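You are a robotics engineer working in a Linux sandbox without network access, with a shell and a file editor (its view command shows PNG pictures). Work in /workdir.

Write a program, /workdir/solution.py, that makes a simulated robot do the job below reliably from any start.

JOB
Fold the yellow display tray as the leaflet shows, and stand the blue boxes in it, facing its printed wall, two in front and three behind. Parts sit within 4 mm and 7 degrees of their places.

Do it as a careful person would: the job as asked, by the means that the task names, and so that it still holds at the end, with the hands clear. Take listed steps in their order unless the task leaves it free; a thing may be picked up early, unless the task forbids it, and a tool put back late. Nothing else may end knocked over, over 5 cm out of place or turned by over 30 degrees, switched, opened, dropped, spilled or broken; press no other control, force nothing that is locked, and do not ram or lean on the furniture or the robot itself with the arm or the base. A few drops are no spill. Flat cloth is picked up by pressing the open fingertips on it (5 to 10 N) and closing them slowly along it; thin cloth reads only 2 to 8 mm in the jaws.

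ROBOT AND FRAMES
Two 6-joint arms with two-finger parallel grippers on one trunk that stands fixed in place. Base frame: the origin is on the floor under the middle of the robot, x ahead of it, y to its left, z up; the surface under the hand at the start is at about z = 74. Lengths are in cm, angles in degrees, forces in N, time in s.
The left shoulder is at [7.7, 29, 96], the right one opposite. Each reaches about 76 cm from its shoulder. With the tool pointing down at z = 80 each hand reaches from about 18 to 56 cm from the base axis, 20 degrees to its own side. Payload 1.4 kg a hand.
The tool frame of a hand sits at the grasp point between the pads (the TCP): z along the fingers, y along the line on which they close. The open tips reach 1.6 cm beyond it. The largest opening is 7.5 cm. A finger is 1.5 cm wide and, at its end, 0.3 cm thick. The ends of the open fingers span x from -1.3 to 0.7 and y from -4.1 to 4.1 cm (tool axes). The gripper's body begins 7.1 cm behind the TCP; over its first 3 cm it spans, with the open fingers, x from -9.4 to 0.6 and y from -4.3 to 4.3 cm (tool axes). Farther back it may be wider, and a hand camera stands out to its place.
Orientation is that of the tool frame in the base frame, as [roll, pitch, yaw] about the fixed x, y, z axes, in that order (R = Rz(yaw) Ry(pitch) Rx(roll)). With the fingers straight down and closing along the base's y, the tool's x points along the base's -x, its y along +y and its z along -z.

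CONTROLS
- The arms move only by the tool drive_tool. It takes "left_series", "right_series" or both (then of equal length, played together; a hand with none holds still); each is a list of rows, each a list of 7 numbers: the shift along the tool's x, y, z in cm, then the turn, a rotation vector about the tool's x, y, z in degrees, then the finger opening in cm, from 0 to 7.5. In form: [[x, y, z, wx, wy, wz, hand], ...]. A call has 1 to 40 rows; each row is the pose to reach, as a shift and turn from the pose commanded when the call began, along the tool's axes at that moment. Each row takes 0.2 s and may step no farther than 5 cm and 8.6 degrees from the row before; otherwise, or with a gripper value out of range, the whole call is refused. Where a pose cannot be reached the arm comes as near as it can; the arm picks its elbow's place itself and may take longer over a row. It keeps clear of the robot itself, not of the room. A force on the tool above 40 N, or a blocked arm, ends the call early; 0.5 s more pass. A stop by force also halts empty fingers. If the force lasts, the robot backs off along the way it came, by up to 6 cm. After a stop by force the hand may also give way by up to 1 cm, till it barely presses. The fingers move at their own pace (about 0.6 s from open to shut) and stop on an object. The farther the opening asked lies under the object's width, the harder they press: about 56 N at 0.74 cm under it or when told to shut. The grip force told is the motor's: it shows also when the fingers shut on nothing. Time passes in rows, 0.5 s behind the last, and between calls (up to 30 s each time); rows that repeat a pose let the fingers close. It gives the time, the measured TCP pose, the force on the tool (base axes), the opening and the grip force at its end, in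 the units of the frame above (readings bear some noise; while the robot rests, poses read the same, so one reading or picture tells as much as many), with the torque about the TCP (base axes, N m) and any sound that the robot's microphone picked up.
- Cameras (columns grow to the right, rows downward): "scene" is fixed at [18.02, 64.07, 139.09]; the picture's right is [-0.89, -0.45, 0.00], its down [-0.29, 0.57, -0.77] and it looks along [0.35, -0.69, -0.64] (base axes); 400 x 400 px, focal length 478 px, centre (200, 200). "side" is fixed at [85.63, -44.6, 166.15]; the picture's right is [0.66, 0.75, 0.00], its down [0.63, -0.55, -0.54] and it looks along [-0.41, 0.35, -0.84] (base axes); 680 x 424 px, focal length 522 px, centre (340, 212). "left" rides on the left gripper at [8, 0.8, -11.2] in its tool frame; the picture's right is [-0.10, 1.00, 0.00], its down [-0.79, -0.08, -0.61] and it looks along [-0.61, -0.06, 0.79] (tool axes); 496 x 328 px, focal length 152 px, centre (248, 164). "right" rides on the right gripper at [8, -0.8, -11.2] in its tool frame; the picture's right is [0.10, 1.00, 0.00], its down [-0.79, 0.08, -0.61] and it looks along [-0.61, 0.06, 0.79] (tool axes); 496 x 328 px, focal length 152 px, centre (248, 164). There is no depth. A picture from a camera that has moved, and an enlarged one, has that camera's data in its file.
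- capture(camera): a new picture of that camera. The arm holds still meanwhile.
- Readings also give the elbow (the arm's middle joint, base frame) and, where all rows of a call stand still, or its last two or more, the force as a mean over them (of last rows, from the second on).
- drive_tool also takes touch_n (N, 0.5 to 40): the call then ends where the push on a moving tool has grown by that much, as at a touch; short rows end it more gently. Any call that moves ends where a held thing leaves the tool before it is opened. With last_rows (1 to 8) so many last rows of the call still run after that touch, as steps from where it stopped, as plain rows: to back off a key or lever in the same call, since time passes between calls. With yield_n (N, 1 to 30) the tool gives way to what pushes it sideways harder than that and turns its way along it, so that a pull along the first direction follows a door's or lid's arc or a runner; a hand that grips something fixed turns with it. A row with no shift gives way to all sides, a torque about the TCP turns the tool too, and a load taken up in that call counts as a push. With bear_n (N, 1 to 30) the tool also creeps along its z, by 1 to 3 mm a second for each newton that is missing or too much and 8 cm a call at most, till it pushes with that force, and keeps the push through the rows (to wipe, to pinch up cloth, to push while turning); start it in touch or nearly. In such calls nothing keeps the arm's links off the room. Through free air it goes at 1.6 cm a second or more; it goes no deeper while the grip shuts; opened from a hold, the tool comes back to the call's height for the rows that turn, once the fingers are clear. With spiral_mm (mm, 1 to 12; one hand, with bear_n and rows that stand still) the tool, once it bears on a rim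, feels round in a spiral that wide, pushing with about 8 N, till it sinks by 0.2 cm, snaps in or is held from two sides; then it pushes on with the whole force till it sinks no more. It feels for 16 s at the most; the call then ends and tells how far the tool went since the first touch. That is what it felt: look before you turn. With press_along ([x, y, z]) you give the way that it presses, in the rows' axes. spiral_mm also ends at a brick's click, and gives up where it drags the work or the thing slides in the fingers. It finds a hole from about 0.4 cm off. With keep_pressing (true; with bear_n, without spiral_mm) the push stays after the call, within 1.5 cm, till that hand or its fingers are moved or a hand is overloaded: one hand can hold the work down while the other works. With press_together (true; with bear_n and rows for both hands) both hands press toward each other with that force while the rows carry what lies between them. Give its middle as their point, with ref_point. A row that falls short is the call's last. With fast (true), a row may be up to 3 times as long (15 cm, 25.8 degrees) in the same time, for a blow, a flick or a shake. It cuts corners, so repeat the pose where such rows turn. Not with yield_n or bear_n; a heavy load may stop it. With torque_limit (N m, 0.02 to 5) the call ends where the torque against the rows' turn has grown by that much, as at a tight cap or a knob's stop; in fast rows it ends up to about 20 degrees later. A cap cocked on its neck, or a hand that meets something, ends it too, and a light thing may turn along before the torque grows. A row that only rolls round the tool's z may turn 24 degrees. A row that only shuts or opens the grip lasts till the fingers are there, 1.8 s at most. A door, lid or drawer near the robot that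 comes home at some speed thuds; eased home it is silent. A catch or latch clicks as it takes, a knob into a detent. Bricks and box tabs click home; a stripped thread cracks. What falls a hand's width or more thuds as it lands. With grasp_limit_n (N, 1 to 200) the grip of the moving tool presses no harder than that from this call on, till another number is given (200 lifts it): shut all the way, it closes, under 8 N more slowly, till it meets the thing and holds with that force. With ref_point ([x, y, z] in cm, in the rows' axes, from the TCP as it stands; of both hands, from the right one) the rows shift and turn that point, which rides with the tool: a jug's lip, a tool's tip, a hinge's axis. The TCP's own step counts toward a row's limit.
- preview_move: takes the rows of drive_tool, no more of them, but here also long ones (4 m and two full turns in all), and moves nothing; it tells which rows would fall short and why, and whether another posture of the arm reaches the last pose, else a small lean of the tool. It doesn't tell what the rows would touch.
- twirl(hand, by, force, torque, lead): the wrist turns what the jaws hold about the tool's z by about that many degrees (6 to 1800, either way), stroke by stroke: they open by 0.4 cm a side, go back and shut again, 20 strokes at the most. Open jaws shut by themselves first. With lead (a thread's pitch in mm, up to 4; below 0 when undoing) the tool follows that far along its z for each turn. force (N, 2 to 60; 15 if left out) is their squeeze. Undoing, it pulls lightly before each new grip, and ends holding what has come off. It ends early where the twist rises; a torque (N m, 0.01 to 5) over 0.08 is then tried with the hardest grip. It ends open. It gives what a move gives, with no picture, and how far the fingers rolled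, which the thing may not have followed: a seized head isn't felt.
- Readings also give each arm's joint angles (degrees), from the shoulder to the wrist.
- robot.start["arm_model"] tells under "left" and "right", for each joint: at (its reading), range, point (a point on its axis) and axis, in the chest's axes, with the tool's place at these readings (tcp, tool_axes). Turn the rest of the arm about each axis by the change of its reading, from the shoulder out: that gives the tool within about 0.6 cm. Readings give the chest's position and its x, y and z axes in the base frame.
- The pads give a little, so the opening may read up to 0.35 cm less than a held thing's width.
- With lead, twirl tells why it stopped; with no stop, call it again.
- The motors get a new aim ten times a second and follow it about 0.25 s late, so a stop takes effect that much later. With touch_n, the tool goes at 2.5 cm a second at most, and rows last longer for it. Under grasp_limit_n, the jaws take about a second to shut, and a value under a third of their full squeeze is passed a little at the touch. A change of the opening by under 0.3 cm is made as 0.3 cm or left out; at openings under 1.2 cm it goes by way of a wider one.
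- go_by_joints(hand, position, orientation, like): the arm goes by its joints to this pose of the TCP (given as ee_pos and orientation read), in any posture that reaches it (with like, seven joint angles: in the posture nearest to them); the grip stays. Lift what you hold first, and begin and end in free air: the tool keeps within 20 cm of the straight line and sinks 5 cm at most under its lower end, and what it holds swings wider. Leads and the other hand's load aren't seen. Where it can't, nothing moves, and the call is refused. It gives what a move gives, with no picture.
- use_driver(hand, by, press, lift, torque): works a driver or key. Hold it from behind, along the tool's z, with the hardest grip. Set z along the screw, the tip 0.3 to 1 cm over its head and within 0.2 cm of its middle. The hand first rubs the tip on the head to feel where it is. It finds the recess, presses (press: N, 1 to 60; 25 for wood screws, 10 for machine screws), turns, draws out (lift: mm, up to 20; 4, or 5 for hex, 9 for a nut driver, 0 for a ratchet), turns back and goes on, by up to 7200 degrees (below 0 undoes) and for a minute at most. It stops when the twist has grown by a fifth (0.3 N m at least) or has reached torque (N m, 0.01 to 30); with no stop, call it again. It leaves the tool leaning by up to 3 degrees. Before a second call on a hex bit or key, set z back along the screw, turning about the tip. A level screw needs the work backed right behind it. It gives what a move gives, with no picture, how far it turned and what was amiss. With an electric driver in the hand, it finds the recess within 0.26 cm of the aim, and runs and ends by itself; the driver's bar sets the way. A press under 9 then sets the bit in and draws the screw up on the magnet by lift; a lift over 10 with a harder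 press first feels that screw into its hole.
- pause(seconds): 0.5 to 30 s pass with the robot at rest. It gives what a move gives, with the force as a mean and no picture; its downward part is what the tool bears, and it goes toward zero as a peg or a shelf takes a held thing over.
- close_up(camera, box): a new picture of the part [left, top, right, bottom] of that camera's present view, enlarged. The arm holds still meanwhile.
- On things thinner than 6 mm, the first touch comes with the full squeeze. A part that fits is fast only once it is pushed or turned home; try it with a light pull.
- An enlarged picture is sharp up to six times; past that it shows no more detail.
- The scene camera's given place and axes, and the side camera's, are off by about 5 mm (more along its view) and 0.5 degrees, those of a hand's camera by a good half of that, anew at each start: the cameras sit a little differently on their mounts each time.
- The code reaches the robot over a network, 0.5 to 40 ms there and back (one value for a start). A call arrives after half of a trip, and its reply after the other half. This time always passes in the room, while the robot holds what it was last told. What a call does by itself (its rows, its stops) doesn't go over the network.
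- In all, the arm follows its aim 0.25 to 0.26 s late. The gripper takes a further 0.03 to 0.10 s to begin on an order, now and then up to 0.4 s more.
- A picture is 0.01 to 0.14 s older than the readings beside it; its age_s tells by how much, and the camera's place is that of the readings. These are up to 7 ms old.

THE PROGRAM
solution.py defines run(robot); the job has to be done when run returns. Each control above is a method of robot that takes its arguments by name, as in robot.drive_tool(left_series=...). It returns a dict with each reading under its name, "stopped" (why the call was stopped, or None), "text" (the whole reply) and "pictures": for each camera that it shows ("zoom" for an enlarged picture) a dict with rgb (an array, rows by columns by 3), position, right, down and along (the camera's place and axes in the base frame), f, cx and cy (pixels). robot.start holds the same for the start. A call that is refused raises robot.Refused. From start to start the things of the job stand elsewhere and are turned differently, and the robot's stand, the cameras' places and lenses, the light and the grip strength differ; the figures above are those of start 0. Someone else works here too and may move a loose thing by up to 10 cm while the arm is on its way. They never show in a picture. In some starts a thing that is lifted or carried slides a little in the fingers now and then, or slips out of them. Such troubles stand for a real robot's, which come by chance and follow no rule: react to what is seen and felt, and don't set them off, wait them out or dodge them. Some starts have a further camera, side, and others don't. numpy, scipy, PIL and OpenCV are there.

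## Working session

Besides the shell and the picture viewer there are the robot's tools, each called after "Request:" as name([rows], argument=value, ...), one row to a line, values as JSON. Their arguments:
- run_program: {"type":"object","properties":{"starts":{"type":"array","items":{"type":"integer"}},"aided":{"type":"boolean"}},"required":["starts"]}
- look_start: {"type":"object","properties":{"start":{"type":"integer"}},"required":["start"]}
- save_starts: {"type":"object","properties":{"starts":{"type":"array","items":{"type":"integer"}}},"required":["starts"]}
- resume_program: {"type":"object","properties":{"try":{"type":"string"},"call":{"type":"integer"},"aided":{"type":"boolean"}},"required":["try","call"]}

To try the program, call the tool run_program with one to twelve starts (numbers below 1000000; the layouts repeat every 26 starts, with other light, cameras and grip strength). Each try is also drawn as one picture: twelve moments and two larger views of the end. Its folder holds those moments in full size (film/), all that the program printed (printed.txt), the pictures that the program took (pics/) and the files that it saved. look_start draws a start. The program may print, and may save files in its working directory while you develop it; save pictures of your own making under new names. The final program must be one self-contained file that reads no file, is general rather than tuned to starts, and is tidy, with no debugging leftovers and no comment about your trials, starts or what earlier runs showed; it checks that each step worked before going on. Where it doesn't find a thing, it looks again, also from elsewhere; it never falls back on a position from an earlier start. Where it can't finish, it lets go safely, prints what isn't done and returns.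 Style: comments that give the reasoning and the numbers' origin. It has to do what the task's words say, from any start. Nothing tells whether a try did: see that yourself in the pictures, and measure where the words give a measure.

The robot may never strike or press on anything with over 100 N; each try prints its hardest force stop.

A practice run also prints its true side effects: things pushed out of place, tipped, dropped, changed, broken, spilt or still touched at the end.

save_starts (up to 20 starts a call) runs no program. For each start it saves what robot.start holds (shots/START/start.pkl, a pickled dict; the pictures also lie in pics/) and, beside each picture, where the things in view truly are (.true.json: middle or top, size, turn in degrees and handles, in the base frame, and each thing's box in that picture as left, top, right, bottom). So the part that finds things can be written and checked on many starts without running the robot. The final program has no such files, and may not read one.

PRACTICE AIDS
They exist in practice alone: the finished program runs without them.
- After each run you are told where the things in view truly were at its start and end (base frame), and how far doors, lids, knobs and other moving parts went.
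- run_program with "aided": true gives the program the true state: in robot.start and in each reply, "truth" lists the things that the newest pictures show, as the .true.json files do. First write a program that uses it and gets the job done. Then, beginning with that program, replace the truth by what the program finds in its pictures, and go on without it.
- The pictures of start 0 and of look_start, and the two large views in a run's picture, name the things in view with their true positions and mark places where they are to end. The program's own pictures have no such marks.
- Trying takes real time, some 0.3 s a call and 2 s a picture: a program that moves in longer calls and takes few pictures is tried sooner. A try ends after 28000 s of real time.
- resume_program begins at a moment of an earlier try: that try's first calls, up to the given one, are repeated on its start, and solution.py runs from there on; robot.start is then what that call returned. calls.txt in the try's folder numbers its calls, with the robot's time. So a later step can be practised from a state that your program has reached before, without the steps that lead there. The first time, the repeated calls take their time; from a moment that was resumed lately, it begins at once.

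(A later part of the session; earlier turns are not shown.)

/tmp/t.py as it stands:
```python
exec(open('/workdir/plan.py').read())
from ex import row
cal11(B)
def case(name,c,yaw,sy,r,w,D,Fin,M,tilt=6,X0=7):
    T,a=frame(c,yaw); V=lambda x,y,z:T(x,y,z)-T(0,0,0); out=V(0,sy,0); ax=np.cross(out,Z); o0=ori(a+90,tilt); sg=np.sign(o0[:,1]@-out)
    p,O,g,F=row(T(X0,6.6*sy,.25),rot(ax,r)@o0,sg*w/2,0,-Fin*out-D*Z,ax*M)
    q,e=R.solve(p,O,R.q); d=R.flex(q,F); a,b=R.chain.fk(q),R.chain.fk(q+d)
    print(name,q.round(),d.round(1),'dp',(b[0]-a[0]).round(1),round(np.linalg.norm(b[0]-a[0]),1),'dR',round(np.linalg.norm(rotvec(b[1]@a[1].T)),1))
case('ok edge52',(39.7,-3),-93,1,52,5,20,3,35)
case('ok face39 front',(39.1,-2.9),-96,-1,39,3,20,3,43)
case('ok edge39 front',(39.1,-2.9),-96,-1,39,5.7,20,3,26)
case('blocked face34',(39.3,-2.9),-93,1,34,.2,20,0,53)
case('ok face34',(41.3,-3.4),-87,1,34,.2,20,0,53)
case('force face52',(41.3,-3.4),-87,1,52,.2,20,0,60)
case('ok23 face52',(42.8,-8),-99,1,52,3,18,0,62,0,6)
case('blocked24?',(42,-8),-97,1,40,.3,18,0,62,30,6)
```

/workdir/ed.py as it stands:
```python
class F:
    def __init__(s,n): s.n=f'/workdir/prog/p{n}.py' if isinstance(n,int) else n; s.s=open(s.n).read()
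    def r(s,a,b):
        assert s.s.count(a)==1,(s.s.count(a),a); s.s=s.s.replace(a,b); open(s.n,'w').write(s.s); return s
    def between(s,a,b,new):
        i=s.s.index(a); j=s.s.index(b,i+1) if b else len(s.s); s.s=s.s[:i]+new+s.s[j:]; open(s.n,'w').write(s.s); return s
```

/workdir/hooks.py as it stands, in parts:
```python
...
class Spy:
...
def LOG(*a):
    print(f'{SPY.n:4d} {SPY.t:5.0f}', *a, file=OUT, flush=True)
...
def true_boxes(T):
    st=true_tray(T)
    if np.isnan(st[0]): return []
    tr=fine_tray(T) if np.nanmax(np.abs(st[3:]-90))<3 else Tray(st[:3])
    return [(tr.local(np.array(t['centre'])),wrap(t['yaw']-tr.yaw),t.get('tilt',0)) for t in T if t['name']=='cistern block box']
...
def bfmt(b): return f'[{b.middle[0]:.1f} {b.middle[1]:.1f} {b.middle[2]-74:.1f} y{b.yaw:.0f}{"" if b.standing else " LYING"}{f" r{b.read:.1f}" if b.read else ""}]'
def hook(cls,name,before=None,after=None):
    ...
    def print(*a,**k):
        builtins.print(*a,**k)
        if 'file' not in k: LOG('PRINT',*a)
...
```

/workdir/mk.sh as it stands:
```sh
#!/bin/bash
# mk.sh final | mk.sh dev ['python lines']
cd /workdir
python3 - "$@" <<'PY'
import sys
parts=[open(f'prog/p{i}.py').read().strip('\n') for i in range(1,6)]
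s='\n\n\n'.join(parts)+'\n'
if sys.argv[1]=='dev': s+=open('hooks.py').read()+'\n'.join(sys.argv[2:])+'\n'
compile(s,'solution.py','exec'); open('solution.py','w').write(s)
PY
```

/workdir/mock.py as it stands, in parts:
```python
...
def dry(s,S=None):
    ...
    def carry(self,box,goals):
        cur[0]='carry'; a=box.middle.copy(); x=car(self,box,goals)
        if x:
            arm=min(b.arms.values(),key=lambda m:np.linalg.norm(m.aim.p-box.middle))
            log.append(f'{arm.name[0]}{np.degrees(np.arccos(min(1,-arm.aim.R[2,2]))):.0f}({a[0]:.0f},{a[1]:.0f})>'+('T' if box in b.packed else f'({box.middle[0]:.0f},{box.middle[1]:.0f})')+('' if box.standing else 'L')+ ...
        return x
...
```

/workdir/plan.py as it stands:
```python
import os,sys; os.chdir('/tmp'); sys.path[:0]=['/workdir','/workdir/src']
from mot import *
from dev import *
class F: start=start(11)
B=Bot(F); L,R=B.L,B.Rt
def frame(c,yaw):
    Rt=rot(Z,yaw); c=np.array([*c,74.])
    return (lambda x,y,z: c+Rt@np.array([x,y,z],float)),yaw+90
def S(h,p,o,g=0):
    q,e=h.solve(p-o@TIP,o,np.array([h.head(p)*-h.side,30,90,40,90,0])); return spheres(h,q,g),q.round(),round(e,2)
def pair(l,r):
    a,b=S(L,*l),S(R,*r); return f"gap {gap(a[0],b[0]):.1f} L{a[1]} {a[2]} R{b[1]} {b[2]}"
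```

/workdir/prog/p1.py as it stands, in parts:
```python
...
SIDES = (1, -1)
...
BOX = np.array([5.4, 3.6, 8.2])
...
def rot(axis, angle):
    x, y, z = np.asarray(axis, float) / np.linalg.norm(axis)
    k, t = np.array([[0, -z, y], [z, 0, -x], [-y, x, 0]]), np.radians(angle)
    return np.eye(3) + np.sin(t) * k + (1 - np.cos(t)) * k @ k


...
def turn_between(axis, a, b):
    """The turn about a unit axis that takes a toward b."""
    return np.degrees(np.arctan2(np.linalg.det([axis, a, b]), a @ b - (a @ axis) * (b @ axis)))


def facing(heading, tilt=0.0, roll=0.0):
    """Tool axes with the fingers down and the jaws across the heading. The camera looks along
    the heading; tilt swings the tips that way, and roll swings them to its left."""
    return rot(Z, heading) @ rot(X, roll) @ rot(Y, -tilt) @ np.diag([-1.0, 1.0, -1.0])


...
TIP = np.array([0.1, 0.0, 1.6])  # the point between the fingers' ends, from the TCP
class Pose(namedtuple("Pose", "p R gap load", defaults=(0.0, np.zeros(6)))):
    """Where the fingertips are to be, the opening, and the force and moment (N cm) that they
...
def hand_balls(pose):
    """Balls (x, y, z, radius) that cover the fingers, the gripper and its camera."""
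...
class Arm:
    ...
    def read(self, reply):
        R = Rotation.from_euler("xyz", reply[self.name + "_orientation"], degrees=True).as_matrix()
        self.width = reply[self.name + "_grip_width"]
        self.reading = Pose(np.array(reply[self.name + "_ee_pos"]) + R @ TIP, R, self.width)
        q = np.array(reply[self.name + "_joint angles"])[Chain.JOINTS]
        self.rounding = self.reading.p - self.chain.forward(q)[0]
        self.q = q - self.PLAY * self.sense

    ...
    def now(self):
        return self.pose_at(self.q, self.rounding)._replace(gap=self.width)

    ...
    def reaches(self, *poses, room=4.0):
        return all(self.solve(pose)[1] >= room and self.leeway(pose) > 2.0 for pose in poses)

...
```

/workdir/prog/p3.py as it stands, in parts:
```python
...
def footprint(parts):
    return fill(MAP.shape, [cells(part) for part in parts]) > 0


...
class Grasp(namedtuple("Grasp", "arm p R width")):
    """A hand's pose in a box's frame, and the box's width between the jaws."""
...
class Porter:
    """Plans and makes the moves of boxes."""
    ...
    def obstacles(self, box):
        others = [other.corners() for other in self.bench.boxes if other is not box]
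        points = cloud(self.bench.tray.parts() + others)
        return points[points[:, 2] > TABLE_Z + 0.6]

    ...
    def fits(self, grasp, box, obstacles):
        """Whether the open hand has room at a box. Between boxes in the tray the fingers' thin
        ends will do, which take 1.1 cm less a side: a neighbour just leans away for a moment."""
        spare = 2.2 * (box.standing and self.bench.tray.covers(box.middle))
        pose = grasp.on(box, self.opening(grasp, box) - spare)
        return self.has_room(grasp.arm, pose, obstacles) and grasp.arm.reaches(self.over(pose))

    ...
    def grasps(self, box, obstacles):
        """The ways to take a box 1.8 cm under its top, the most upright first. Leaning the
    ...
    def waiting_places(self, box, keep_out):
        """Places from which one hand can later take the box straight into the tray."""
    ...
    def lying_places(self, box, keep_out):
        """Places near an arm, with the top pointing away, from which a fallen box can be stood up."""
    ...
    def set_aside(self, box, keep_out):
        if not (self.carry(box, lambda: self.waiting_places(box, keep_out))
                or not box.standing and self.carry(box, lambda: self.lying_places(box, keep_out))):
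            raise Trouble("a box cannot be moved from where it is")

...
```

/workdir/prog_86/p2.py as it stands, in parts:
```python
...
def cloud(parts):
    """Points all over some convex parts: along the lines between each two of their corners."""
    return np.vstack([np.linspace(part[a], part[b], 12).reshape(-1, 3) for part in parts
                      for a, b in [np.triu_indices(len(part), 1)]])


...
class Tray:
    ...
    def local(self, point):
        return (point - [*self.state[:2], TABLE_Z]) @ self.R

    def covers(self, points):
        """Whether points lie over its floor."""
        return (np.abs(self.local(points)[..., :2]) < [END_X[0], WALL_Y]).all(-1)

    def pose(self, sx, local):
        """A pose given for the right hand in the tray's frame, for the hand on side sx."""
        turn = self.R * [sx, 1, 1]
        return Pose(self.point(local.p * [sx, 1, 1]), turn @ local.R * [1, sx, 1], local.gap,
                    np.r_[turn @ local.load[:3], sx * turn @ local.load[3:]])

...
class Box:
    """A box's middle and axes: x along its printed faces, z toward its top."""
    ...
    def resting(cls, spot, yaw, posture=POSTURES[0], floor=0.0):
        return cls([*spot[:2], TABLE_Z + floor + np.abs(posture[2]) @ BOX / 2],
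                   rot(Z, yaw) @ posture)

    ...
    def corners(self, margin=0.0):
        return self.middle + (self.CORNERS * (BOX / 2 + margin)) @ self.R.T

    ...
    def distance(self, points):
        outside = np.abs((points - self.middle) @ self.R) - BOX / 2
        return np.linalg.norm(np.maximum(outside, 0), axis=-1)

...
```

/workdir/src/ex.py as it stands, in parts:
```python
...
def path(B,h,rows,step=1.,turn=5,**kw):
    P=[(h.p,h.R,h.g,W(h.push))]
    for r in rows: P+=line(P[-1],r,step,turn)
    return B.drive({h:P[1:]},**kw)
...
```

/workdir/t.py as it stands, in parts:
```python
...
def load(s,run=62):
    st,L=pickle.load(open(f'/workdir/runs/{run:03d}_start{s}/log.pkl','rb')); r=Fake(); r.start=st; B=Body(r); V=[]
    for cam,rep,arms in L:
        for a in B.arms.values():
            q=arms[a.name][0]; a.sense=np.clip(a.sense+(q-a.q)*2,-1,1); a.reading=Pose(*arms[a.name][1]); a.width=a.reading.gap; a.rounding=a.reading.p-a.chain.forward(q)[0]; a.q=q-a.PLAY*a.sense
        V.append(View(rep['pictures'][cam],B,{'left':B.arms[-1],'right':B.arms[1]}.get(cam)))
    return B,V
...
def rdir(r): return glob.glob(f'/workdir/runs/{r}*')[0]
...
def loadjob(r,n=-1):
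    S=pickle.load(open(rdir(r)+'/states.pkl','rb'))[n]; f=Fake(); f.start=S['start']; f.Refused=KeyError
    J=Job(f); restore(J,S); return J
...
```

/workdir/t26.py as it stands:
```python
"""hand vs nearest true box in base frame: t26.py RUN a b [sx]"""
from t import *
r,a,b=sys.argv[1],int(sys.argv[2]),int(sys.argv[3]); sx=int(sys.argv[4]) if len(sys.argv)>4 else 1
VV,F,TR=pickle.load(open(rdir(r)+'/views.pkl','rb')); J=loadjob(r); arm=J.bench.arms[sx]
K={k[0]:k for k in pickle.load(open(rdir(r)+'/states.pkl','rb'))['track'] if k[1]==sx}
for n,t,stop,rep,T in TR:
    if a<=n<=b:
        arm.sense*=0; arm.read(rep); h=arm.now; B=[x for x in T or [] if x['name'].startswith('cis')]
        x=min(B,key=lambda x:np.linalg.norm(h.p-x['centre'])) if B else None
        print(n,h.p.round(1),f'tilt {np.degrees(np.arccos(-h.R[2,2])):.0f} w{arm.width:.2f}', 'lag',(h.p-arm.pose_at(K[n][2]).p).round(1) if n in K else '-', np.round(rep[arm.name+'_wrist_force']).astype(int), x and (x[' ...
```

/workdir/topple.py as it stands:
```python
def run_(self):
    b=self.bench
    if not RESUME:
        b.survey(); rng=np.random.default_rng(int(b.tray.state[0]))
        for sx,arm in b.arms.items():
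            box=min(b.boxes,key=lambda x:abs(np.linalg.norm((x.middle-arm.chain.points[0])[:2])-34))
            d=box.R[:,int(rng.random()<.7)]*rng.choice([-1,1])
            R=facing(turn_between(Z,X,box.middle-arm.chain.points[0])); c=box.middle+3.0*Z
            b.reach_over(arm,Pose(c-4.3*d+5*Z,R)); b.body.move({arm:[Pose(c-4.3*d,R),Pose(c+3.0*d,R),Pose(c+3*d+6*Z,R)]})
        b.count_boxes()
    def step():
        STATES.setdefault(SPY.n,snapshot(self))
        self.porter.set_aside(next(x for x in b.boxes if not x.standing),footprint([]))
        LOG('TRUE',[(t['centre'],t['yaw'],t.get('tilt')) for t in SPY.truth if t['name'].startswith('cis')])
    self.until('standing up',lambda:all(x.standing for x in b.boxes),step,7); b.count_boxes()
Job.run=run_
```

```bash
cd /workdir; export OMP_NUM_THREADS=1 OPENBLAS_NUM_THREADS=1; cat > /tmp/a.py <<'E'
import sys; sys.path.insert(0,'/workdir')
from t import *
for s in (1,3):
  J=loadjob(f'087_start{s}'); arm=J.bench.arms[1]; c=arm.chain.points[0]
  for hd in (0,45,90) if s==1 else (0,):
    print('heading',hd)
    for z in (1,4,7,11.5):
        o=[]
        for d in (21,25,30,35,40,45,50,55):
            T=[t for t in range(-60,80,5) if arm.reaches(Pose(np.array([c[0]+d,c[1],74+z]),facing(hd,t),6))]
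            o.append(f'{d}:{min(T)}..{max(T)}' if T else '-')
        print(' z',z,*o)
E
python3 /tmp/a.py
```

```text
heading 0
 z 1 21:-50..-5 25:-45..10 30:-35..50 35:-25..60 40:-15..65 45:-5..70 50:5..75 55:20..75
 z 4 21:-50..5 25:-40..15 30:-30..50 35:-20..60 40:-15..65 45:-5..70 50:10..75 55:20..75
 z 7 21:-45..10 25:-35..25 30:-30..55 35:-20..65 40:-10..70 45:0..75 50:10..75 55:20..75
 z 11.5 21:-35..10 25:-30..35 30:-20..60 35:-15..70 40:-5..75 45:0..75 50:10..75 55:25..75
heading 45
 z 1 21:-60..10 25:-50..60 30:-45..75 35:-35..75 40:-25..75 45:-10..75 50:5..75 55:20..75
 z 4 21:-55..15 25:-50..65 30:-40..75 35:-30..75 40:-20..75 45:-10..75 50:5..75 55:20..75
 z 7 21:-55..25 25:-45..75 30:-35..75 35:-30..75 40:-20..75 45:-5..75 50:10..75 55:25..75
 z 11.5 21:-45..40 25:-40..75 30:-30..75 35:-20..75 40:-10..75 45:0..75 50:10..75 55:25..75
heading 90
 z 1 21:-60..35 25:-60..40 30:-60..40 35:-60..45 40:-60..50 45:-55..50 50:-30..45 -
 z 4 21:-60..35 25:-60..40 30:-60..40 35:-60..45 40:-60..50 45:-50..50 50:-25..40 -
 z 7 21:-60..35 25:-60..40 30:-60..40 35:-60..45 40:-60..50 45:-50..50 50:-25..35 -
 z 11.5 21:-60..35 25:-60..40 30:-60..40 35:-60..45 40:-55..50 45:-45..45 - -
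heading 0
 z 1 21:-50..-5 25:-40..10 30:-30..55 35:-25..60 40:-15..65 45:-5..70 50:5..75 55:20..75
 z 4 21:-45..5 25:-40..15 30:-30..50 35:-20..65 40:-10..65 45:-5..70 50:10..75 55:20..75
 z 7 21:-40..10 25:-35..25 30:-25..55 35:-20..65 40:-10..70 45:0..75 50:10..75 55:20..75
 z 11.5 21:-35..10 25:-25..35 30:-20..60 35:-15..70 40:-5..75 45:0..75 50:10..75 55:25..75
```

```bash
cd /workdir; export OMP_NUM_THREADS=1 OPENBLAS_NUM_THREADS=1; python3 - <<'E'
import sys; sys.path.insert(0,'/workdir')
from ed import F
f=F(3)
f.between('    def grasps(self','    @staticmethod\n    def over','''    def grasps(self, box, obstacles):
        """The ways to take a box. A standing one is held 1.8 cm under its top, with the fingers
        leaning only as far as it takes to reach it. A fallen one is held at its middle, so that it
        does not swing, and best aslant, so that a quarter turn stands it up."""
        if box.standing:
            height, tilts, flips = BOX[2] / 2 - 1.8, (0, 15, 30, 42, 52), (0,)
        else:
            height, tilts, flips = 0.4, (50, 40, 60, 90, 75, 105, 120, 135), (0, 180)
        found = []
        for tilt, flip, turn in itertools.product(tilts, flips, (0, 180, 90, 270)):
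            R = facing(turn, tilt) @ rot(Z, flip)
            found += [Grasp(arm, height * Z + R[:, 2], R, BOX[0 if turn % 180 else 1])
                      for arm in self.bench.arms.values()]
        return [grasp for grasp in found if self.fits(grasp, box, obstacles)]

''')
f.between('    def lying_places','    def measure','''    def places_for_fallen(self, box, keep_out):
        """Places where a fallen box would stand. After them come places where it would lie across
        an arm's direction, which is how the wrist has most room to stand it up next."""
        spots, top = self.spots(box, keep_out)[::4], box.R[:, 2]
        upright = rot(np.cross(top, Z), 90) @ box.R
        for spot, turn in itertools.product(spots[:60], (0, 45, -45, 90, -90)):
            yield Box.resting(spot, turn, upright)
        for spot, arm, side in itertools.product(spots, self.bench.arms.values(), SIDES):
            out = (spot - arm.chain.points[0]) * [1, 1, 0]
            place = Box.resting(spot, turn_between(Z, top, side * np.cross(Z, out)), box.R)
            if 25 < np.linalg.norm(out) < 42 and any(
                    grasp.R[2, 2] < -0.6 for grasp in self.grasps(place, self.obstacles(box))):
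                yield place

''')
f.r('''        if not (self.carry(box, lambda: self.waiting_places(box, keep_out))
                or not box.standing and self.carry(box, lambda: self.lying_places(box, keep_out))):
''','''        places = self.waiting_places if box.standing else self.places_for_fallen
        if not self.carry(box, lambda: places(box, keep_out)):
''')
E
cat > mock2.py <<'E'
"""fallen boxes in the dry run: mock2.py seeds"""
from mock import *
import mock
class Done(Exception): pass
for s in map(int,sys.argv[1:]):
    rng=np.random.default_rng(s)
    def S(J):
        b=J.bench
        while 1:
            x=b.boxes[rng.integers(5)]; n=Box.resting(x.middle+rng.uniform(-7,7,3),rng.uniform(0,360),Box.POSTURES[1+(rng.random()<.3)])
            if n.middle[0]<62 and n.distance(J.porter.obstacles(x)).min()>.5: break
        x.middle,x.R=n.middle,n.R; o=[bfmt(x)]; t0=time.time()
        try:
            for i in range(4):
                if x.standing: break
                J.porter.set_aside(x,footprint([])); o.append(bfmt(x))
        except Trouble as e: o.append(str(e)+f' grasps {len(J.porter.grasps(x,J.porter.obstacles(x)))} gap {x.distance(J.porter.obstacles(x)).min():.1f}')
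        print(s,f'{time.time()-t0:.0f}s',*o,flush=True); raise Done
    try: dry(s%26,S)
    except Done: pass
E
(python3 mock2.py $(seq 0 14) & python3 mock2.py $(seq 15 29); wait) 2>&1 | sed 's/ LYING/L/g' | cut -c1-170
```

```text
15 0s [50.5 -39.4 1.8 y-9L r1.0] [51.5 -39.5 4.1 y-9 r1.0]
0 0s [47.8 -27.1 1.8 y-23L r1.0] [53.0 -33.5 4.1 y22 r1.0]
16 0s [38.4 -33.3 2.7 y-136L r1.0] [38.0 -44.0 4.1 y-91 r1.0]
17 1s [59.9 -19.3 2.7 y6L r1.0] [39.5 -35.0 2.7 y82L r1.0] [57.5 -29.0 4.1 y82 r1.0]
18 0s [61.1 -40.5 1.8 y-11L r1.0] a box cannot be moved from where it is grasps 0 gap 7.4
19 1s [35.7 -24.4 1.8 y112L r1.0] [35.0 -44.0 1.8 y154L r1.0] [35.0 -44.0 4.1 y109 r1.0]
20 0s [37.3 30.8 1.8 y162L r1.0] [56.0 28.0 4.1 y162 r1.0]
21 0s [59.4 33.1 1.8 y-133L r1.0] [27.5 32.5 4.1 y-178 r1.0]
1 3s [58.0 -21.0 2.7 y163L r1.0] [32.0 -44.0 2.7 y62L r1.0] [38.0 -44.0 4.1 y17 r1.0]
22 1s [42.1 -31.2 1.8 y165L r1.0] [41.0 -32.0 4.1 y165 r1.0]
23 0s [37.0 29.4 1.8 y-125L r1.0] [29.0 29.5 4.1 y-125 r1.0]
24 0s [54.2 34.5 1.8 y-157L r1.0] [57.5 34.0 4.1 y158 r1.0]
25 1s [30.1 -24.7 2.7 y1L r1.0] [30.5 -44.0 2.7 y60L r1.0] [45.5 -44.0 4.1 y15 r1.0]
26 0s [40.3 -37.5 1.8 y63L r1.0] [41.0 -44.0 1.8 y-22L r1.0] [41.0 -44.0 4.1 y23 r1.0]
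27 0s [34.5 17.5 1.8 y-25L r1.0] [29.0 29.5 4.1 y-25 r1.0]
2 3s [48.0 32.9 1.8 y-123L r1.0] [44.0 32.5 1.8 y-176L r1.0] [56.0 37.0 4.1 y139 r1.0]
28 1s [55.4 -18.6 1.8 y18L r1.0] [38.0 -45.5 1.8 y154L r1.0] [38.0 -45.5 4.1 y109 r1.0]
3 1s [52.2 -21.2 1.8 y34L r1.0] [42.5 -44.0 1.8 y159L r1.0] [42.5 -44.0 4.1 y114 r1.0]
29 0s [56.0 -25.1 2.7 y47L r1.0] [39.5 -44.0 2.7 y67L r1.0] [39.5 -44.0 4.1 y22 r1.0]
4 0s [42.7 -24.9 1.8 y-141L r1.0] [42.5 -44.0 4.1 y129 r1.0]
5 1s [55.5 -31.5 1.8 y19L r1.0] [29.0 -44.0 1.8 y149L r1.0] [33.5 -44.0 4.1 y59 r1.0]
6 0s [31.4 -34.5 1.8 y-5L r1.0] [27.5 -42.5 4.1 y-5 r1.0]
7 0s [41.6 -17.3 1.8 y168L r1.0] a box cannot be moved from where it is grasps 0 gap 1.2
8 0s [49.6 -38.4 1.8 y-47L r1.0] [50.0 -42.5 4.1 y-2 r1.0]
9 0s [31.8 -22.7 1.8 y-102L r1.0] [32.0 -44.0 1.8 y152L r1.0] [33.5 -45.5 4.1 y62 r1.0]
10 0s [40.1 -38.4 2.7 y-175L r1.0] [39.5 -44.0 4.1 y-130 r1.0]
11 2s [40.4 21.5 1.8 y53L r1.0] [41.0 22.0 1.8 y167L r1.0] [41.0 20.5 4.1 y167 r1.0]
12 0s [42.1 -20.4 2.7 y126L r1.0] [53.0 -33.5 4.1 y81 r1.0]
13 1s [60.2 -23.8 1.8 y28L r1.0] [45.5 -39.5 1.8 y166L r1.0] [42.5 -44.0 4.1 y121 r1.0]
14 0s [32.5 21.8 1.8 y-129L r1.0] [29.0 29.5 4.1 y-129 r1.0]
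```

```bash
cd /workdir; python3 - <<'E'
import sys; sys.path.insert(0,'/workdir')
from ed import F
F(5).r('''(box not in bench.packed,
''','''(box not in bench.packed, not box.standing,
''')
E
for s in 1 2 3 4; do grep "^ *58 " runs/087_start$s/calls.txt | cut -c1-40; done
./mk.sh dev 'VERBOSE=True' "$(cat topple.py)" 'RESUME=[("087_start1",58),("087_start2",58),("087_start3",58),("087_start4",58)]'
```

```text
58 99.6 s capture
58 98.8 s capture
58 99.7 s capture
58 97.3 s capture
```

Request:
resume_program(try="087_start4", call=58, aided=true)

```text
start 4: the program ran to its end; ended at 327 s after 142 calls; force stops 0; side effects: none; picture: runs/088_start4/film.png
truly, at the start (base frame, cm): yellow display tray middle [50.0, 5.4, 74.1], turned -74.0 degrees; cistern block box middle [34.2, 26.5, 78.1], turned -78.0 degrees; cistern block box middle [49.7, 34.3, 78.1], turned -71.0 degrees; cistern block box middle [33.3, -25.1, 78.1], turned -75.0 degrees; cistern block box middle [42.5, -31.6, 78.1], turned -117.0 degrees; cistern block box middle [69.7, -22.1, 78.1], turned -88.0 degrees; yellow display tray right front ear middle [45.0, -10.8, 74.1], turned to 0.0 degrees (shut 90.0, open 0.0); yellow display tray front wall middle [40.9, 2.7, 74.1], turned to 0.0 degrees (shut 90.0, open 0.0); yellow display tray left front ear middle [37.0, 16.2, 74.1], turned to 0.0 degrees (shut 90.0, open 0.0); yellow display tray right outer wall middle [54.0, -8.0, 74.1], turned to 0.0 degrees (shut 90.0, open 0.0); yellow display tray right wall top middle [54.9, -10.9, 74.1], turned to 0.0 degrees (shut 90.0, open 0.0); yellow display tray left inner wall middle [44.4, 24.5, 74.1], turned to 0.0 degrees (shut 90.0, open 0.0); yellow display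 tray left wall top middle [45.2, 21.7, 74.1], turned to 0.0 degrees (shut 90.0, open 0.0); yellow display tray right inner wall middle [55.7, -13.7, 74.1], turned to 0.0 degrees (shut 90.0, open 0.0); yellow display tray left outer wall middle [46.1, 18.8, 74.1], turned to 0.0 degrees (shut 90.0, open 0.0); yellow display tray right back ear middle [63.1, -5.4, 74.1], turned to 0.0 degrees (shut 90.0, open 0.0)
truly, at the end (base frame, cm): yellow display tray middle [50.1, 5.4, 74.2], turned -74.0 degrees; cistern block box middle [29.5, 32.4, 78.1], turned 4.0 degrees; cistern block box middle [49.9, 34.5, 78.1], turned -74.0 degrees; cistern block box middle [33.3, -25.1, 78.1], turned -75.0 degrees; cistern block box middle [40.3, -44.3, 78.1], turned -67.0 degrees; cistern block box middle [69.7, -22.1, 78.1], turned -88.0 degrees; yellow display tray left outer wall middle [46.1, 18.8, 74.2], turned to 0.0 degrees (shut 90.0, open 0.0); yellow display tray left wall top middle [45.3, 21.7, 74.2], turned to -0.0 degrees (shut 90.0, open 0.0); yellow display tray left inner wall middle [44.5, 24.5, 74.2], turned to -0.0 degrees (shut 90.0, open 0.0); yellow display tray left back ear middle [55.2, 21.5, 74.2], turned to -0.0 degrees (shut 90.0, open 0.0); yellow display tray left front ear middle [37.1, 16.2, 74.2], turned to 0.0 degrees (shut 90.0, open 0.0); yellow display tray back wall middle [59.3, 8.1, 74.2], turned to 0.1 degrees (shut 90.0, open 0.0); yellow display tray front wall middle [40.9, 2.7, 74.2], turned to -0.0 degrees (shut 90.0, open 0.0); tray leaflet middle [74.1, 10.1, 87.3], turned -84.0 degrees; yellow display tray right outer wall middle [54.0, -8.0, 74.2], turned to 0.0 degrees (shut 90.0, open 0.0); yellow display tray right back ear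 middle [63.1, -5.5, 74.2], turned to 0.0 degrees (shut 90.0, open 0.0)
truly, parts that move: yellow display tray right front ear turns from 90 (shut) to 0 (open) degrees: 0 at the start, 0 to 0.1 on the way, 0.1 at the end; yellow display tray front wall turns from 90 (shut) to 0 (open) degrees: 0 at the start, 0 to 0 on the way, -0 at the end; yellow display tray left front ear turns from 90 (shut) to 0 (open) degrees: 0 at the start, 0 to 0 on the way, 0 at the end; yellow display tray right outer wall turns from 90 (shut) to 0 (open) degrees: 0 at the start, 0 to 0 on the way, 0 at the end; yellow display tray right wall top turns from 90 (shut) to 0 (open) degrees: 0 at the start, 0 to 0 on the way, 0 at the end; yellow display tray left inner wall turns from 90 (shut) to 0 (open) degrees: 0 at the start, 0 to 0 on the way, -0 at the end; yellow display tray left wall top turns from 90 (shut) to 0 (open) degrees: 0 at the start, 0 to 0 on the way, -0 at the end; yellow display tray right inner wall turns from 90 (shut) to 0 (open) degrees: 0 at the start, 0 to 0 on the way, 0 at the end
standing up: something is in the hand's way; looking again
standing up: something is in the hand's way; looking again
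Done: the tray is locked and the five boxes stand in their places.
```

```bash
cd /workdir; cut -c1-230 runs/088*/out.txt
```

```text
  58     0 carry [48.0 -33.9 1.8 y-116 LYING]
  61   104    v0 measure True [ 37.57 -13.15] 137.3 r0.0 true [ 37.68 -12.99] -43.0 tilt 90
  63   106    v1 measure True [ 37.59 -13.17] 136.5 r0.0 true [ 37.68 -12.99] -43.0 tilt 90
  64   107    settle r 0.25 0 -> [-0.04  0.13 -0.08]
  69   116    v2 held right w5.4 t90 [0. 0. 0.] err [ 0.03 -0.2   0.05] true tilt 90
  70   117    settle r 1.0 0 -> [-0.12 -0.18 -0.13]
  71   118    settle r 0.25 0 -> [ 0.   -0.03 -0.09]
  74   123    v3 measure True [ 44.93 -22.69] -128.5 r0.0 true [ 45.12 -22.61] 52.0 tilt 90
  74   123 TRUE [([40.9, 28.7, 76.0], -79.0, 90), ([49.7, 34.3, 78.1], -71.0, 0), ([33.3, -25.1, 78.1], -75.0, 0), ([40.8, -44.2, 75.8], -22.0, 90), ([69.7, -22.1, 78.1], -88.0, 0)]
  74   123 carry [41.0 -43.8 1.8 y158 LYING]
  76   125    v4 measure True [ 44.98 -22.8 ] -129.4 r0.0 true [ 45.12 -22.61] 52.0 tilt 90
  77   126    settle r 0.25 0 -> [-0.09 -0.13 -0.05]
  82   138    v5 held right w5.4 t50 [-0.    0.12  0.15] err [-0.12  0.17 -0.01] true tilt 1
  83   138    settle r 1.0 0 -> [-0.06 -0.04 -0.03]
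  84   139    settle r 0.25 0 -> [-0.23 -0.13 -0.18]
  87   143    v6 measure True [ 44.86 -23.12] 7.7 r1.0 true [ 45.07 -23.12] 7.0
  87   143 TRUE [([40.9, 28.7, 76.0], -79.0, 90), ([49.7, 34.3, 78.1], -71.0, 0), ([33.3, -25.1, 78.1], -75.0, 0), ([40.3, -44.3, 78.1], -67.0, 0), ([69.7, -22.1, 78.1], -88.0, 0)]
  87   143 carry [40.3 29.1 1.8 y-79 LYING]
  90   149    v7 measure True [-25.12  -2.01] 175.7 r0.0 true [-24.93  -2.42] -5.0 tilt 90
  92   152    v8 measure True [-25.07  -1.96] 173.2 r0.0 true [-24.93  -2.42] -5.0 tilt 90
  93   153    settle l 0.25 0 -> [0.15 0.01 0.06]
  94   155 PRINT standing up: something is in the hand's way; looking again
  94   155 LET GO
 111   181    v14 see  (49.7 5.8 -73.0) W 0 0 E 0 0 0 0 R 0 0 0 L 0 0 0 | d [-0.4  0.4  1. ]
 111   181 boxes [69.7 -21.5 4.1 y-88 r1.2] [49.1 34.8 4.1 y-70 r3.4] [33.2 -24.8 4.1 y-74 r3.6] [40.6 -43.8 4.1 y-65 r1.0] [40.4 29.1 1.8 y-78 LYING]
 115   187    v16 see  (49.8 5.9 -73.2) W 0 0 E 0 0 0 0 R 0 0 0 L 0 0 0 | d [-0.3  0.5  0.8]
 119   192    v18 see  (49.6 5.8 -73.3) W 0 0 E 0 0 0 0 R 0 0 0 L 0 0 0 | d [-0.5  0.4  0.7]
 119   192 carry [40.4 29.1 1.8 y-78 LYING]
 122   200    v19 measure True [-25.11  -2.  ] 176.1 r0.0 true [-24.93  -2.42] -5.0 tilt 90
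 124   203    v20 measure True [-25.07  -2.01] 174.5 r0.0 true [-24.93  -2.42] -5.0 tilt 90
 125   204    settle l 0.25 0 -> [0.11 0.13 0.14]
 126   206 PRINT standing up: something is in the hand's way; looking again
 126   206 LET GO
 143   232    v26 see  (49.7 5.8 -73.1) W 0 0 E 0 0 0 0 R 0 0 0 L 0 0 0 | d [-0.4  0.4  0.9]
 143   232 boxes [69.7 -21.5 4.1 y-88 r1.2] [49.1 34.8 4.1 y-70 r3.4] [33.2 -24.8 4.1 y-74 r3.6] [40.6 -43.8 4.1 y-65 r1.0] [40.4 29.1 1.8 y-79 LYING]
 147   238    v28 see  (49.7 5.9 -73.1) W 0 0 E 0 0 0 0 R 0 0 0 L 0 0 0 | d [-0.4  0.5  0.9]
 151   242    v30 see  (49.6 5.8 -73.3) W 0 0 E 0 0 0 0 R 0 0 0 L 0 0 0 | d [-0.5  0.4  0.7]
 151   242 carry [40.4 29.1 1.8 y-79 LYING]
 154   251    v31 measure True [-25.14  -2.03] 175.9 r0.0 true [-24.93  -2.42] -5.0 tilt 90
 156   253    v32 measure True [-25.08  -2.03] 174.6 r0.0 true [-24.93  -2.42] -5.0 tilt 90
 157   255    settle l 0.25 0 -> [-0.03 -0.08 -0.21]
 162   263    v33 held left w5.4 t105 [0. 0. 0.] err [-0.08  0.33 -0.02] true tilt 90
 163   264    settle l 1.0 0 -> [0.02 0.29 0.07]
 164   265    settle l 0.25 0 -> [-0.03 -0.07  0.02]
 167   270    v34 measure True [-28.27  -0.7 ] -102.4 r0.0 true [-27.94  -0.93] 77.0 tilt 90
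 167   270 TRUE [([41.5, 32.0, 75.8], 3.0, 90), ([49.8, 34.4, 78.1], -72.0, 0), ([33.3, -25.1, 78.1], -75.0, 0), ([40.3, -44.3, 78.1], -67.0, 0), ([69.7, -22.1, 78.1], -88.0, 0)]
 167   270 carry [40.8 32.6 1.8 y-176 LYING]
 170   277    v35 measure True [-27.92  -0.75] -102.9 r0.0 true [-27.94  -0.93] 77.0 tilt 90
 171   278    settle l 0.25 0 -> [ 0.02  0.03 -0.04]
 176   288    v36 held left w5.4 t60 [ 0.   -0.03 -0.01] err [-0.11  0.25 -0.12] true tilt 0
 177   288    settle l 1.0 0 -> [-0.37 -0.15 -0.11]
 183   298    settle l 0.25 5 -> [-0.13 -0.09  0.67]
 186   302    v37 measure True [-31.79 -12.42] 77.0 r0.6 true [-31.66 -12.46] 78.0
 186   302 TRUE [([29.4, 32.4, 78.1], 4.0, 0), ([49.9, 34.5, 78.1], -74.0, 0), ([33.3, -25.1, 78.1], -75.0, 0), ([40.3, -44.3, 78.1], -67.0, 0), ([69.7, -22.1, 78.1], -88.0, 0)]
 200   326    v43 see  (49.7 5.8 -73.1) W 0 0 E 0 0 0 0 R 0 0 0 L 0 0 0 | d [-0.4  0.4  0.9]
 200   326 boxes [69.7 -21.5 4.1 y-88 r1.2] [49.1 34.8 4.1 y-70 r3.4] [33.2 -24.8 4.1 y-74 r3.6] [40.6 -43.8 4.1 y-65 r1.0] [28.6 32.6 4.1 y4 r0.6]
 200   326 PRINT Done: the tray is locked and the five boxes stand in their places.
 200   326 END cpu 10
```

```bash
cd /workdir; export OMP_NUM_THREADS=1 OPENBLAS_NUM_THREADS=1; python3 t26.py 088 93 94 -1; cat > /tmp/a.py <<'E'
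import sys; sys.path.insert(0,'/workdir')
from t import *
J=loadjob('088',87); arm=J.bench.arms[-1]
VV,F,TR=pickle.load(open(rdir('088')+'/views.pkl','rb'))
nb=min(J.bench.boxes,key=lambda b:np.linalg.norm(b.middle[:2]-[49,34]))
for n,t,stop,rep,T in TR:
    if n in (94,126,158):
        arm.read(rep); B=hand_balls(arm.now); d=nb.distance(B[:,:3])-B[:,3]; i=d.argmin()
        c=cloud([nb.corners()]); j=cdist(B[i:i+1,:3],c).argmin()
        print(n,arm.now.p,d[i].round(2),(B[i,:3]-arm.now.p)@arm.now.R+TIP,'box point in tool',(c[j]-arm.now.p)@arm.now.R+TIP)
E
python3 /tmp/a.py
```

```text
93 [41.  29.  78.6] tilt 0 w7.49 lag [ 0.1 -0.3  0. ] [1 1 1] ([40.9, 28.7, 76.0], -79.0, 90) 
94 [41.  29.2 76. ] tilt 0 w7.49 lag [ 0.1 -0.   1.2] [-4 -1  8] ([40.9, 28.7, 76.0], -79.0, 90) 
94 [41.   29.14 75.95] 1.06 [-6.    4.34 -6.6 ] box point in tool [-7.01  4.57 -4.59]
126 [41.01 29.18 75.86] 1.01 [-6.    4.34 -6.6 ] box point in tool [-7.08  4.41 -4.67]
158 [40.92 29.19 74.58] 2.61 [-6.    4.35 -6.6 ] box point in tool [-8.73  4.84 -3.99]
```

```bash
cd /workdir; export OMP_NUM_THREADS=1 OPENBLAS_NUM_THREADS=1; python3 - <<'E'
import sys; sys.path.insert(0,'/workdir')
from ed import F
f=F(3)
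f.r('''        balls = hand_balls(pose)
        return ((balls[:, 2]''','''        """The balls fit the fingers' ends closely, but leave the corners of the rest uncovered."""
        balls = hand_balls(pose)
        margin = np.where((pose.p - balls[:, :3]) @ pose.R[:, 2] < 7, 0.1, 1.2)
        return ((balls[:, 2]''')
f.r('''(cdist(balls[:, :3], obstacles).min(1) - balls[:, 3]).min() > 0.1)''','''(cdist(balls[:, :3], obstacles).min(1) > balls[:, 3] + margin).all())''')
E
(python3 mock.py $(seq 0 12) & python3 mock.py $(seq 13 25); wait) > /tmp/m.txt; grep -c END /tmp/m.txt; grep "FAIL\|!" /tmp/m.txt | cut -c1-300; (python3 mock2.py $(seq 0 29) & python3 mock2.py $(seq 30 59); wait) 2>&1 | sed 's/ LYING/L/g' | grep -v "4.1 y[-0-9]* r...\]$" | cut -c1-170; ./mk.sh dev 'VERBOSE=False' "$(cat topple.py)" 'RESUME=[("087_start1",58),("087_start2",58),("087_start3",58),("087_start4",58)]'
```

```text
26
7 0s [41.6 -17.3 1.8 y168L r1.0] a box cannot be moved from where it is grasps 0 gap 1.2
45 0s [59.1 -23.9 1.8 y-176L r1.0] a box cannot be moved from where it is grasps 0 gap 3.3
55 0s [61.1 -29.3 1.8 y177L r1.0] a box cannot be moved from where it is grasps 0 gap 16.7
17 0s [59.9 -19.3 2.7 y6L r1.0] a box cannot be moved from where it is grasps 0 gap 8.1
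18 0s [61.1 -40.5 1.8 y-11L r1.0] a box cannot be moved from where it is grasps 0 gap 7.4
```

```bash
cd /workdir; cat > drop.py <<'E'
def drops(J):
    rt=Porter.route
    def route(self,g,box,goal,ob,*a):
        w=rt(self,g,box,goal,ob,*a); tr=self.bench.tray
        if w and not a and DROPS and tr.covers(goal.middle) and not tr.covers(box.middle):
            d=DROPS.pop(0)
            if d is not None:
                i=next(i for i,p in enumerate(w) if np.linalg.norm((p.p-w[-1].p)[:2])<=d)
                LOG('DROP at',tr.local(w[i].p)); w=w[:i+1]+[w[i]._replace(gap=7.)]*4
        return w
    Porter.route=route
    hook(Job,'let_go',lambda *a:LOG('TRUE',[(p.round(1).tolist(),round(y),t) for p,y,t in true_boxes(SPY.truth) if np.abs(p[:2]).max()<22]))
EXTRA.append(drops)
E
for s in 61 63 65 68; do echo $s $(grep -A3 press_home runs/086_start$s/out.txt | tail -0) $(python3 -c "
import pickle
S=pickle.load(open('runs/086_start$s/states.pkl','rb')); print(min(k for k in S if k not in('track',-1) and S[k]['locked'][3:].all()))"); done
```

```text
61 358
63 395
65 409
68 392
```

Request:
resume_program(try="087_start1", call=58, aided=true)

```text
start 1: the program ran to its end; ended at 179 s after 43 calls; force stops 0; side effects: none; picture: runs/089_start1/film.png
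truly, at the start (base frame, cm): yellow display tray middle [47.0, 3.7, 74.1], turned -101.0 degrees; cistern block box middle [37.1, 22.8, 78.1], turned 41.0 degrees; cistern block box middle [50.3, 31.1, 78.1], turned -17.0 degrees; cistern block box middle [39.3, -25.6, 78.1], turned -124.0 degrees; cistern block box middle [47.9, -28.9, 78.1], turned -101.0 degrees; cistern block box middle [60.4, -25.0, 78.1], turned 83.0 degrees; yellow display tray left front ear middle [40.6, 19.4, 74.1], turned to 0.0 degrees (shut 90.0, open 0.0); yellow display tray right front ear middle [35.0, -8.2, 74.1], turned to 0.0 degrees (shut 90.0, open 0.0); yellow display tray right inner wall middle [43.0, -15.8, 74.1], turned to 0.0 degrees (shut 90.0, open 0.0); yellow display tray right wall top middle [43.6, -12.9, 74.1], turned to 0.0 degrees (shut 90.0, open 0.0); yellow display tray front wall middle [37.6, 5.6, 74.1], turned to 0.0 degrees (shut 90.0, open 0.0); yellow display tray right outer wall middle [44.2, -10.0, 74.1], turned to 0.0 degrees (shut 90.0, open 0.0); yellow display tray left outer wall middle [49.8, 17.5, 74.1], turned to 0.0 degrees (shut 90.0, open 0.0); yellow display tray left wall top middle [50.4, 20.4, 74.1], turned to 0.0 degrees (shut 90.0, open 0.0); yellow display tray left inner wall middle [51.0, 23.3, 74.1], turned to 0.0 degrees (shut 90.0, open 0.0); yellow display tray right back ear middle [53.5, -11.9, 74.1], turned to 0.0 degrees (shut 90.0, open 0.0)
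truly, at the end (base frame, cm): yellow display tray middle [47.3, 4.2, 74.2], turned -102.0 degrees; cistern block box middle [29.6, 29.4, 78.1], turned 166.0 degrees; cistern block box middle [50.3, 31.1, 78.1], turned -17.0 degrees; cistern block box middle [42.5, -20.7, 78.1], turned -112.0 degrees; cistern block box middle [47.9, -28.9, 78.1], turned -101.0 degrees; cistern block box middle [60.4, -25.0, 78.1], turned 83.0 degrees; yellow display tray left outer wall middle [50.2, 17.9, 74.2], turned to 0.0 degrees (shut 90.0, open 0.0); yellow display tray left wall top middle [50.8, 20.8, 74.2], turned to 0.0 degrees (shut 90.0, open 0.0); yellow display tray left front ear middle [41.0, 19.9, 74.2], turned to -0.0 degrees (shut 90.0, open 0.0); yellow display tray left inner wall middle [51.4, 23.7, 74.2], turned to 0.0 degrees (shut 90.0, open 0.0); yellow display tray left back ear middle [59.4, 16.0, 74.2], turned to 0.0 degrees (shut 90.0, open 0.0); yellow display tray front wall middle [37.9, 6.2, 74.2], turned to -0.0 degrees (shut 90.0, open 0.0); yellow display tray back wall middle [56.7, 2.2, 74.1], turned to 0.0 degrees (shut 90.0, open 0.0); tray leaflet middle [73.8, 12.9, 87.3], turned -84.0 degrees; yellow display tray right outer wall middle [44.4, -9.5, 74.2], turned to 0.0 degrees (shut 90.0, open 0.0); yellow display tray right front ear middle [35.2, -7.6, 74.2], turned to 0.0 degrees (shut 90.0, open 0.0)
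truly, parts that move: yellow display tray left front ear turns from 90 (shut) to 0 (open) degrees: 0 at the start, 0 to 0 on the way, -0 at the end; yellow display tray right front ear turns from 90 (shut) to 0 (open) degrees: 0 at the start, 0 to 0 on the way, 0 at the end; yellow display tray right inner wall turns from 90 (shut) to 0 (open) degrees: 0 at the start, 0 to 0 on the way, 0 at the end; yellow display tray right wall top turns from 90 (shut) to 0 (open) degrees: 0 at the start, 0 to 0 on the way, 0 at the end; yellow display tray front wall turns from 90 (shut) to 0 (open) degrees: 0 at the start, 0 to 0 on the way, -0 at the end; yellow display tray right outer wall turns from 90 (shut) to 0 (open) degrees: 0 at the start, 0 to 0 on the way, 0 at the end; yellow display tray left outer wall turns from 90 (shut) to 0 (open) degrees: 0 at the start, 0 to 0 on the way, 0 at the end; yellow display tray left wall top turns from 90 (shut) to 0 (open) degrees: 0 at the start, 0 to 0 on the way, 0 at the end
Done: the tray is locked and the five boxes stand in their places.
```

Request:
resume_program(try="087_start2", call=58, aided=true)

```text
start 2: the program ran to its end; ended at 150 s after 27 calls; force stops 0; side effects: none; picture: runs/090_start2/film.png
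truly, at the start (base frame, cm): yellow display tray middle [47.4, 6.4, 74.1], turned -108.0 degrees; cistern block box middle [36.1, 28.5, 78.1], turned -69.0 degrees; cistern block box middle [52.4, 39.1, 78.1], turned -106.0 degrees; cistern block box middle [41.1, -24.3, 78.1], turned 109.0 degrees; cistern block box middle [50.0, -22.3, 78.1], turned 97.0 degrees; cistern block box middle [67.0, -24.0, 78.1], turned -60.0 degrees; yellow display tray front wall middle [38.3, 9.4, 74.1], turned to 0.0 degrees (shut 90.0, open 0.0); yellow display tray left front ear middle [42.8, 22.7, 74.1], turned to 0.0 degrees (shut 90.0, open 0.0); yellow display tray right front ear middle [34.0, -4.0, 74.1], turned to 0.0 degrees (shut 90.0, open 0.0); yellow display tray left outer wall middle [51.8, 19.6, 74.1], turned to 0.0 degrees (shut 90.0, open 0.0); yellow display tray left wall top middle [52.7, 22.5, 74.1], turned to 0.0 degrees (shut 90.0, open 0.0); yellow display tray left inner wall middle [53.6, 25.3, 74.1], turned to 0.0 degrees (shut 90.0, open 0.0); yellow display tray right outer wall middle [43.0, -6.9, 74.1], turned to 0.0 degrees (shut 90.0, open 0.0); yellow display tray right wall top middle [42.0, -9.8, 74.1], turned to 0.0 degrees (shut 90.0, open 0.0); yellow display tray back wall middle [56.5, 3.3, 74.1], turned to 0.0 degrees (shut 90.0, open 0.0); yellow display tray left back ear middle [60.8, 16.7, 74.1], turned to 0.0 degrees (shut 90.0, open 0.0)
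truly, at the end (base frame, cm): yellow display tray middle [47.4, 6.4, 74.1], turned -108.0 degrees; cistern block box middle [37.2, 23.0, 78.1], turned -89.0 degrees; cistern block box middle [52.4, 39.1, 78.1], turned -106.0 degrees; cistern block box middle [61.9, -36.4, 78.1], turned -160.0 degrees; cistern block box middle [50.0, -22.3, 78.1], turned 97.0 degrees; cistern block box middle [67.0, -24.0, 78.1], turned -60.0 degrees; yellow display tray left outer wall middle [51.8, 19.6, 74.1], turned to 0.0 degrees (shut 90.0, open 0.0); yellow display tray left wall top middle [52.7, 22.5, 74.1], turned to 0.0 degrees (shut 90.0, open 0.0); yellow display tray left front ear middle [42.8, 22.7, 74.1], turned to 0.0 degrees (shut 90.0, open 0.0); yellow display tray left inner wall middle [53.6, 25.3, 74.1], turned to 0.0 degrees (shut 90.0, open 0.0); yellow display tray front wall middle [38.3, 9.4, 74.1], turned to 0.0 degrees (shut 90.0, open 0.0); yellow display tray left back ear middle [60.8, 16.7, 74.1], turned to 0.0 degrees (shut 90.0, open 0.0); yellow display tray back wall middle [56.5, 3.3, 74.1], turned to 0.0 degrees (shut 90.0, open 0.0); yellow display tray right outer wall middle [43.0, -6.9, 74.1], turned to 0.0 degrees (shut 90.0, open 0.0); yellow display tray right front ear middle [34.0, -4.0, 74.1], turned to 0.0 degrees (shut 90.0, open 0.0); yellow display tray right back ear middle [51.9, -10.0, 74.1], turned to 0.0 degrees (shut 90.0, open 0.0)
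truly, parts that move: yellow display tray front wall turns from 90 (shut) to 0 (open) degrees: 0 at the start, 0 to 0 on the way, 0 at the end; yellow display tray left front ear turns from 90 (shut) to 0 (open) degrees: 0 at the start, 0 to 0 on the way, 0 at the end; yellow display tray right front ear turns from 90 (shut) to 0 (open) degrees: 0 at the start, 0 to 0 on the way, 0 at the end; yellow display tray left outer wall turns from 90 (shut) to 0 (open) degrees: 0 at the start, 0 to 0 on the way, 0 at the end; yellow display tray left wall top turns from 90 (shut) to 0 (open) degrees: 0 at the start, 0 to 0 on the way, 0 at the end; yellow display tray left inner wall turns from 90 (shut) to 0 (open) degrees: 0 at the start, 0 to 0 on the way, 0 at the end; yellow display tray right outer wall turns from 90 (shut) to 0 (open) degrees: 0 at the start, 0 to 0 on the way, 0 at the end; yellow display tray right wall top turns from 90 (shut) to 0 (open) degrees: 0 at the start, 0 to 0 on the way, 0 at the end
Done: the tray is locked and the five boxes stand in their places.
```

```bash
cd /workdir; grep -h "TRUE\|carry\|PRINT\|False" runs/089*/out.txt runs/090*/out.txt | cut -c1-200
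```

```text
  58     0 carry [40.7 18.5 1.8 y-129 LYING]
  73   128 TRUE [([36.7, 23.8, 76.0], 168.0, 90), ([50.3, 31.1, 78.1], -17.0, 0), ([42.5, -20.7, 78.1], -112.0, 0), ([47.9, -28.9, 78.1], -101.0, 0), ([60.4, -25.0, 78.1], 83.0, 0)]
  73   128 carry [36.3 23.7 1.8 y167 LYING]
  87   153 TRUE [([29.6, 29.4, 78.1], 166.0, 0), ([50.3, 31.1, 78.1], -17.0, 0), ([42.5, -20.7, 78.1], -112.0, 0), ([47.9, -28.9, 78.1], -101.0, 0), ([60.4, -25.0, 78.1], 83.0, 0)]
 101   179 PRINT Done: the tray is locked and the five boxes stand in their places.
  58     0 carry [33.6 -26.2 1.8 y-72 LYING]
  72   127 TRUE [([37.2, 23.0, 78.1], -89.0, 0), ([52.4, 39.1, 78.1], -106.0, 0), ([61.9, -36.4, 78.1], -160.0, 0), ([50.0, -22.3, 78.1], 97.0, 0), ([67.0, -24.0, 78.1], -60.0, 0)]
  85   150 PRINT Done: the tray is locked and the five boxes stand in their places.
```

```bash
cd /workdir; ./mk.sh dev "$(cat drop.py)" 'MAXGO=7' 'MAXCARRY=30' 'RESUME=[("086_start61",358),("086_start63",395),("086_start65",409),("086_start68",392)]' 'DROPS=[]' 'EXTRA.append(lambda J: DROPS.extend({358:[0,3,9,1.5],395:[14,None,7,None,4],409:[None,None,None,6,10],392:[5,None,12,None,0]}[RESUME[1]]))'
```

```text
(no output)
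```

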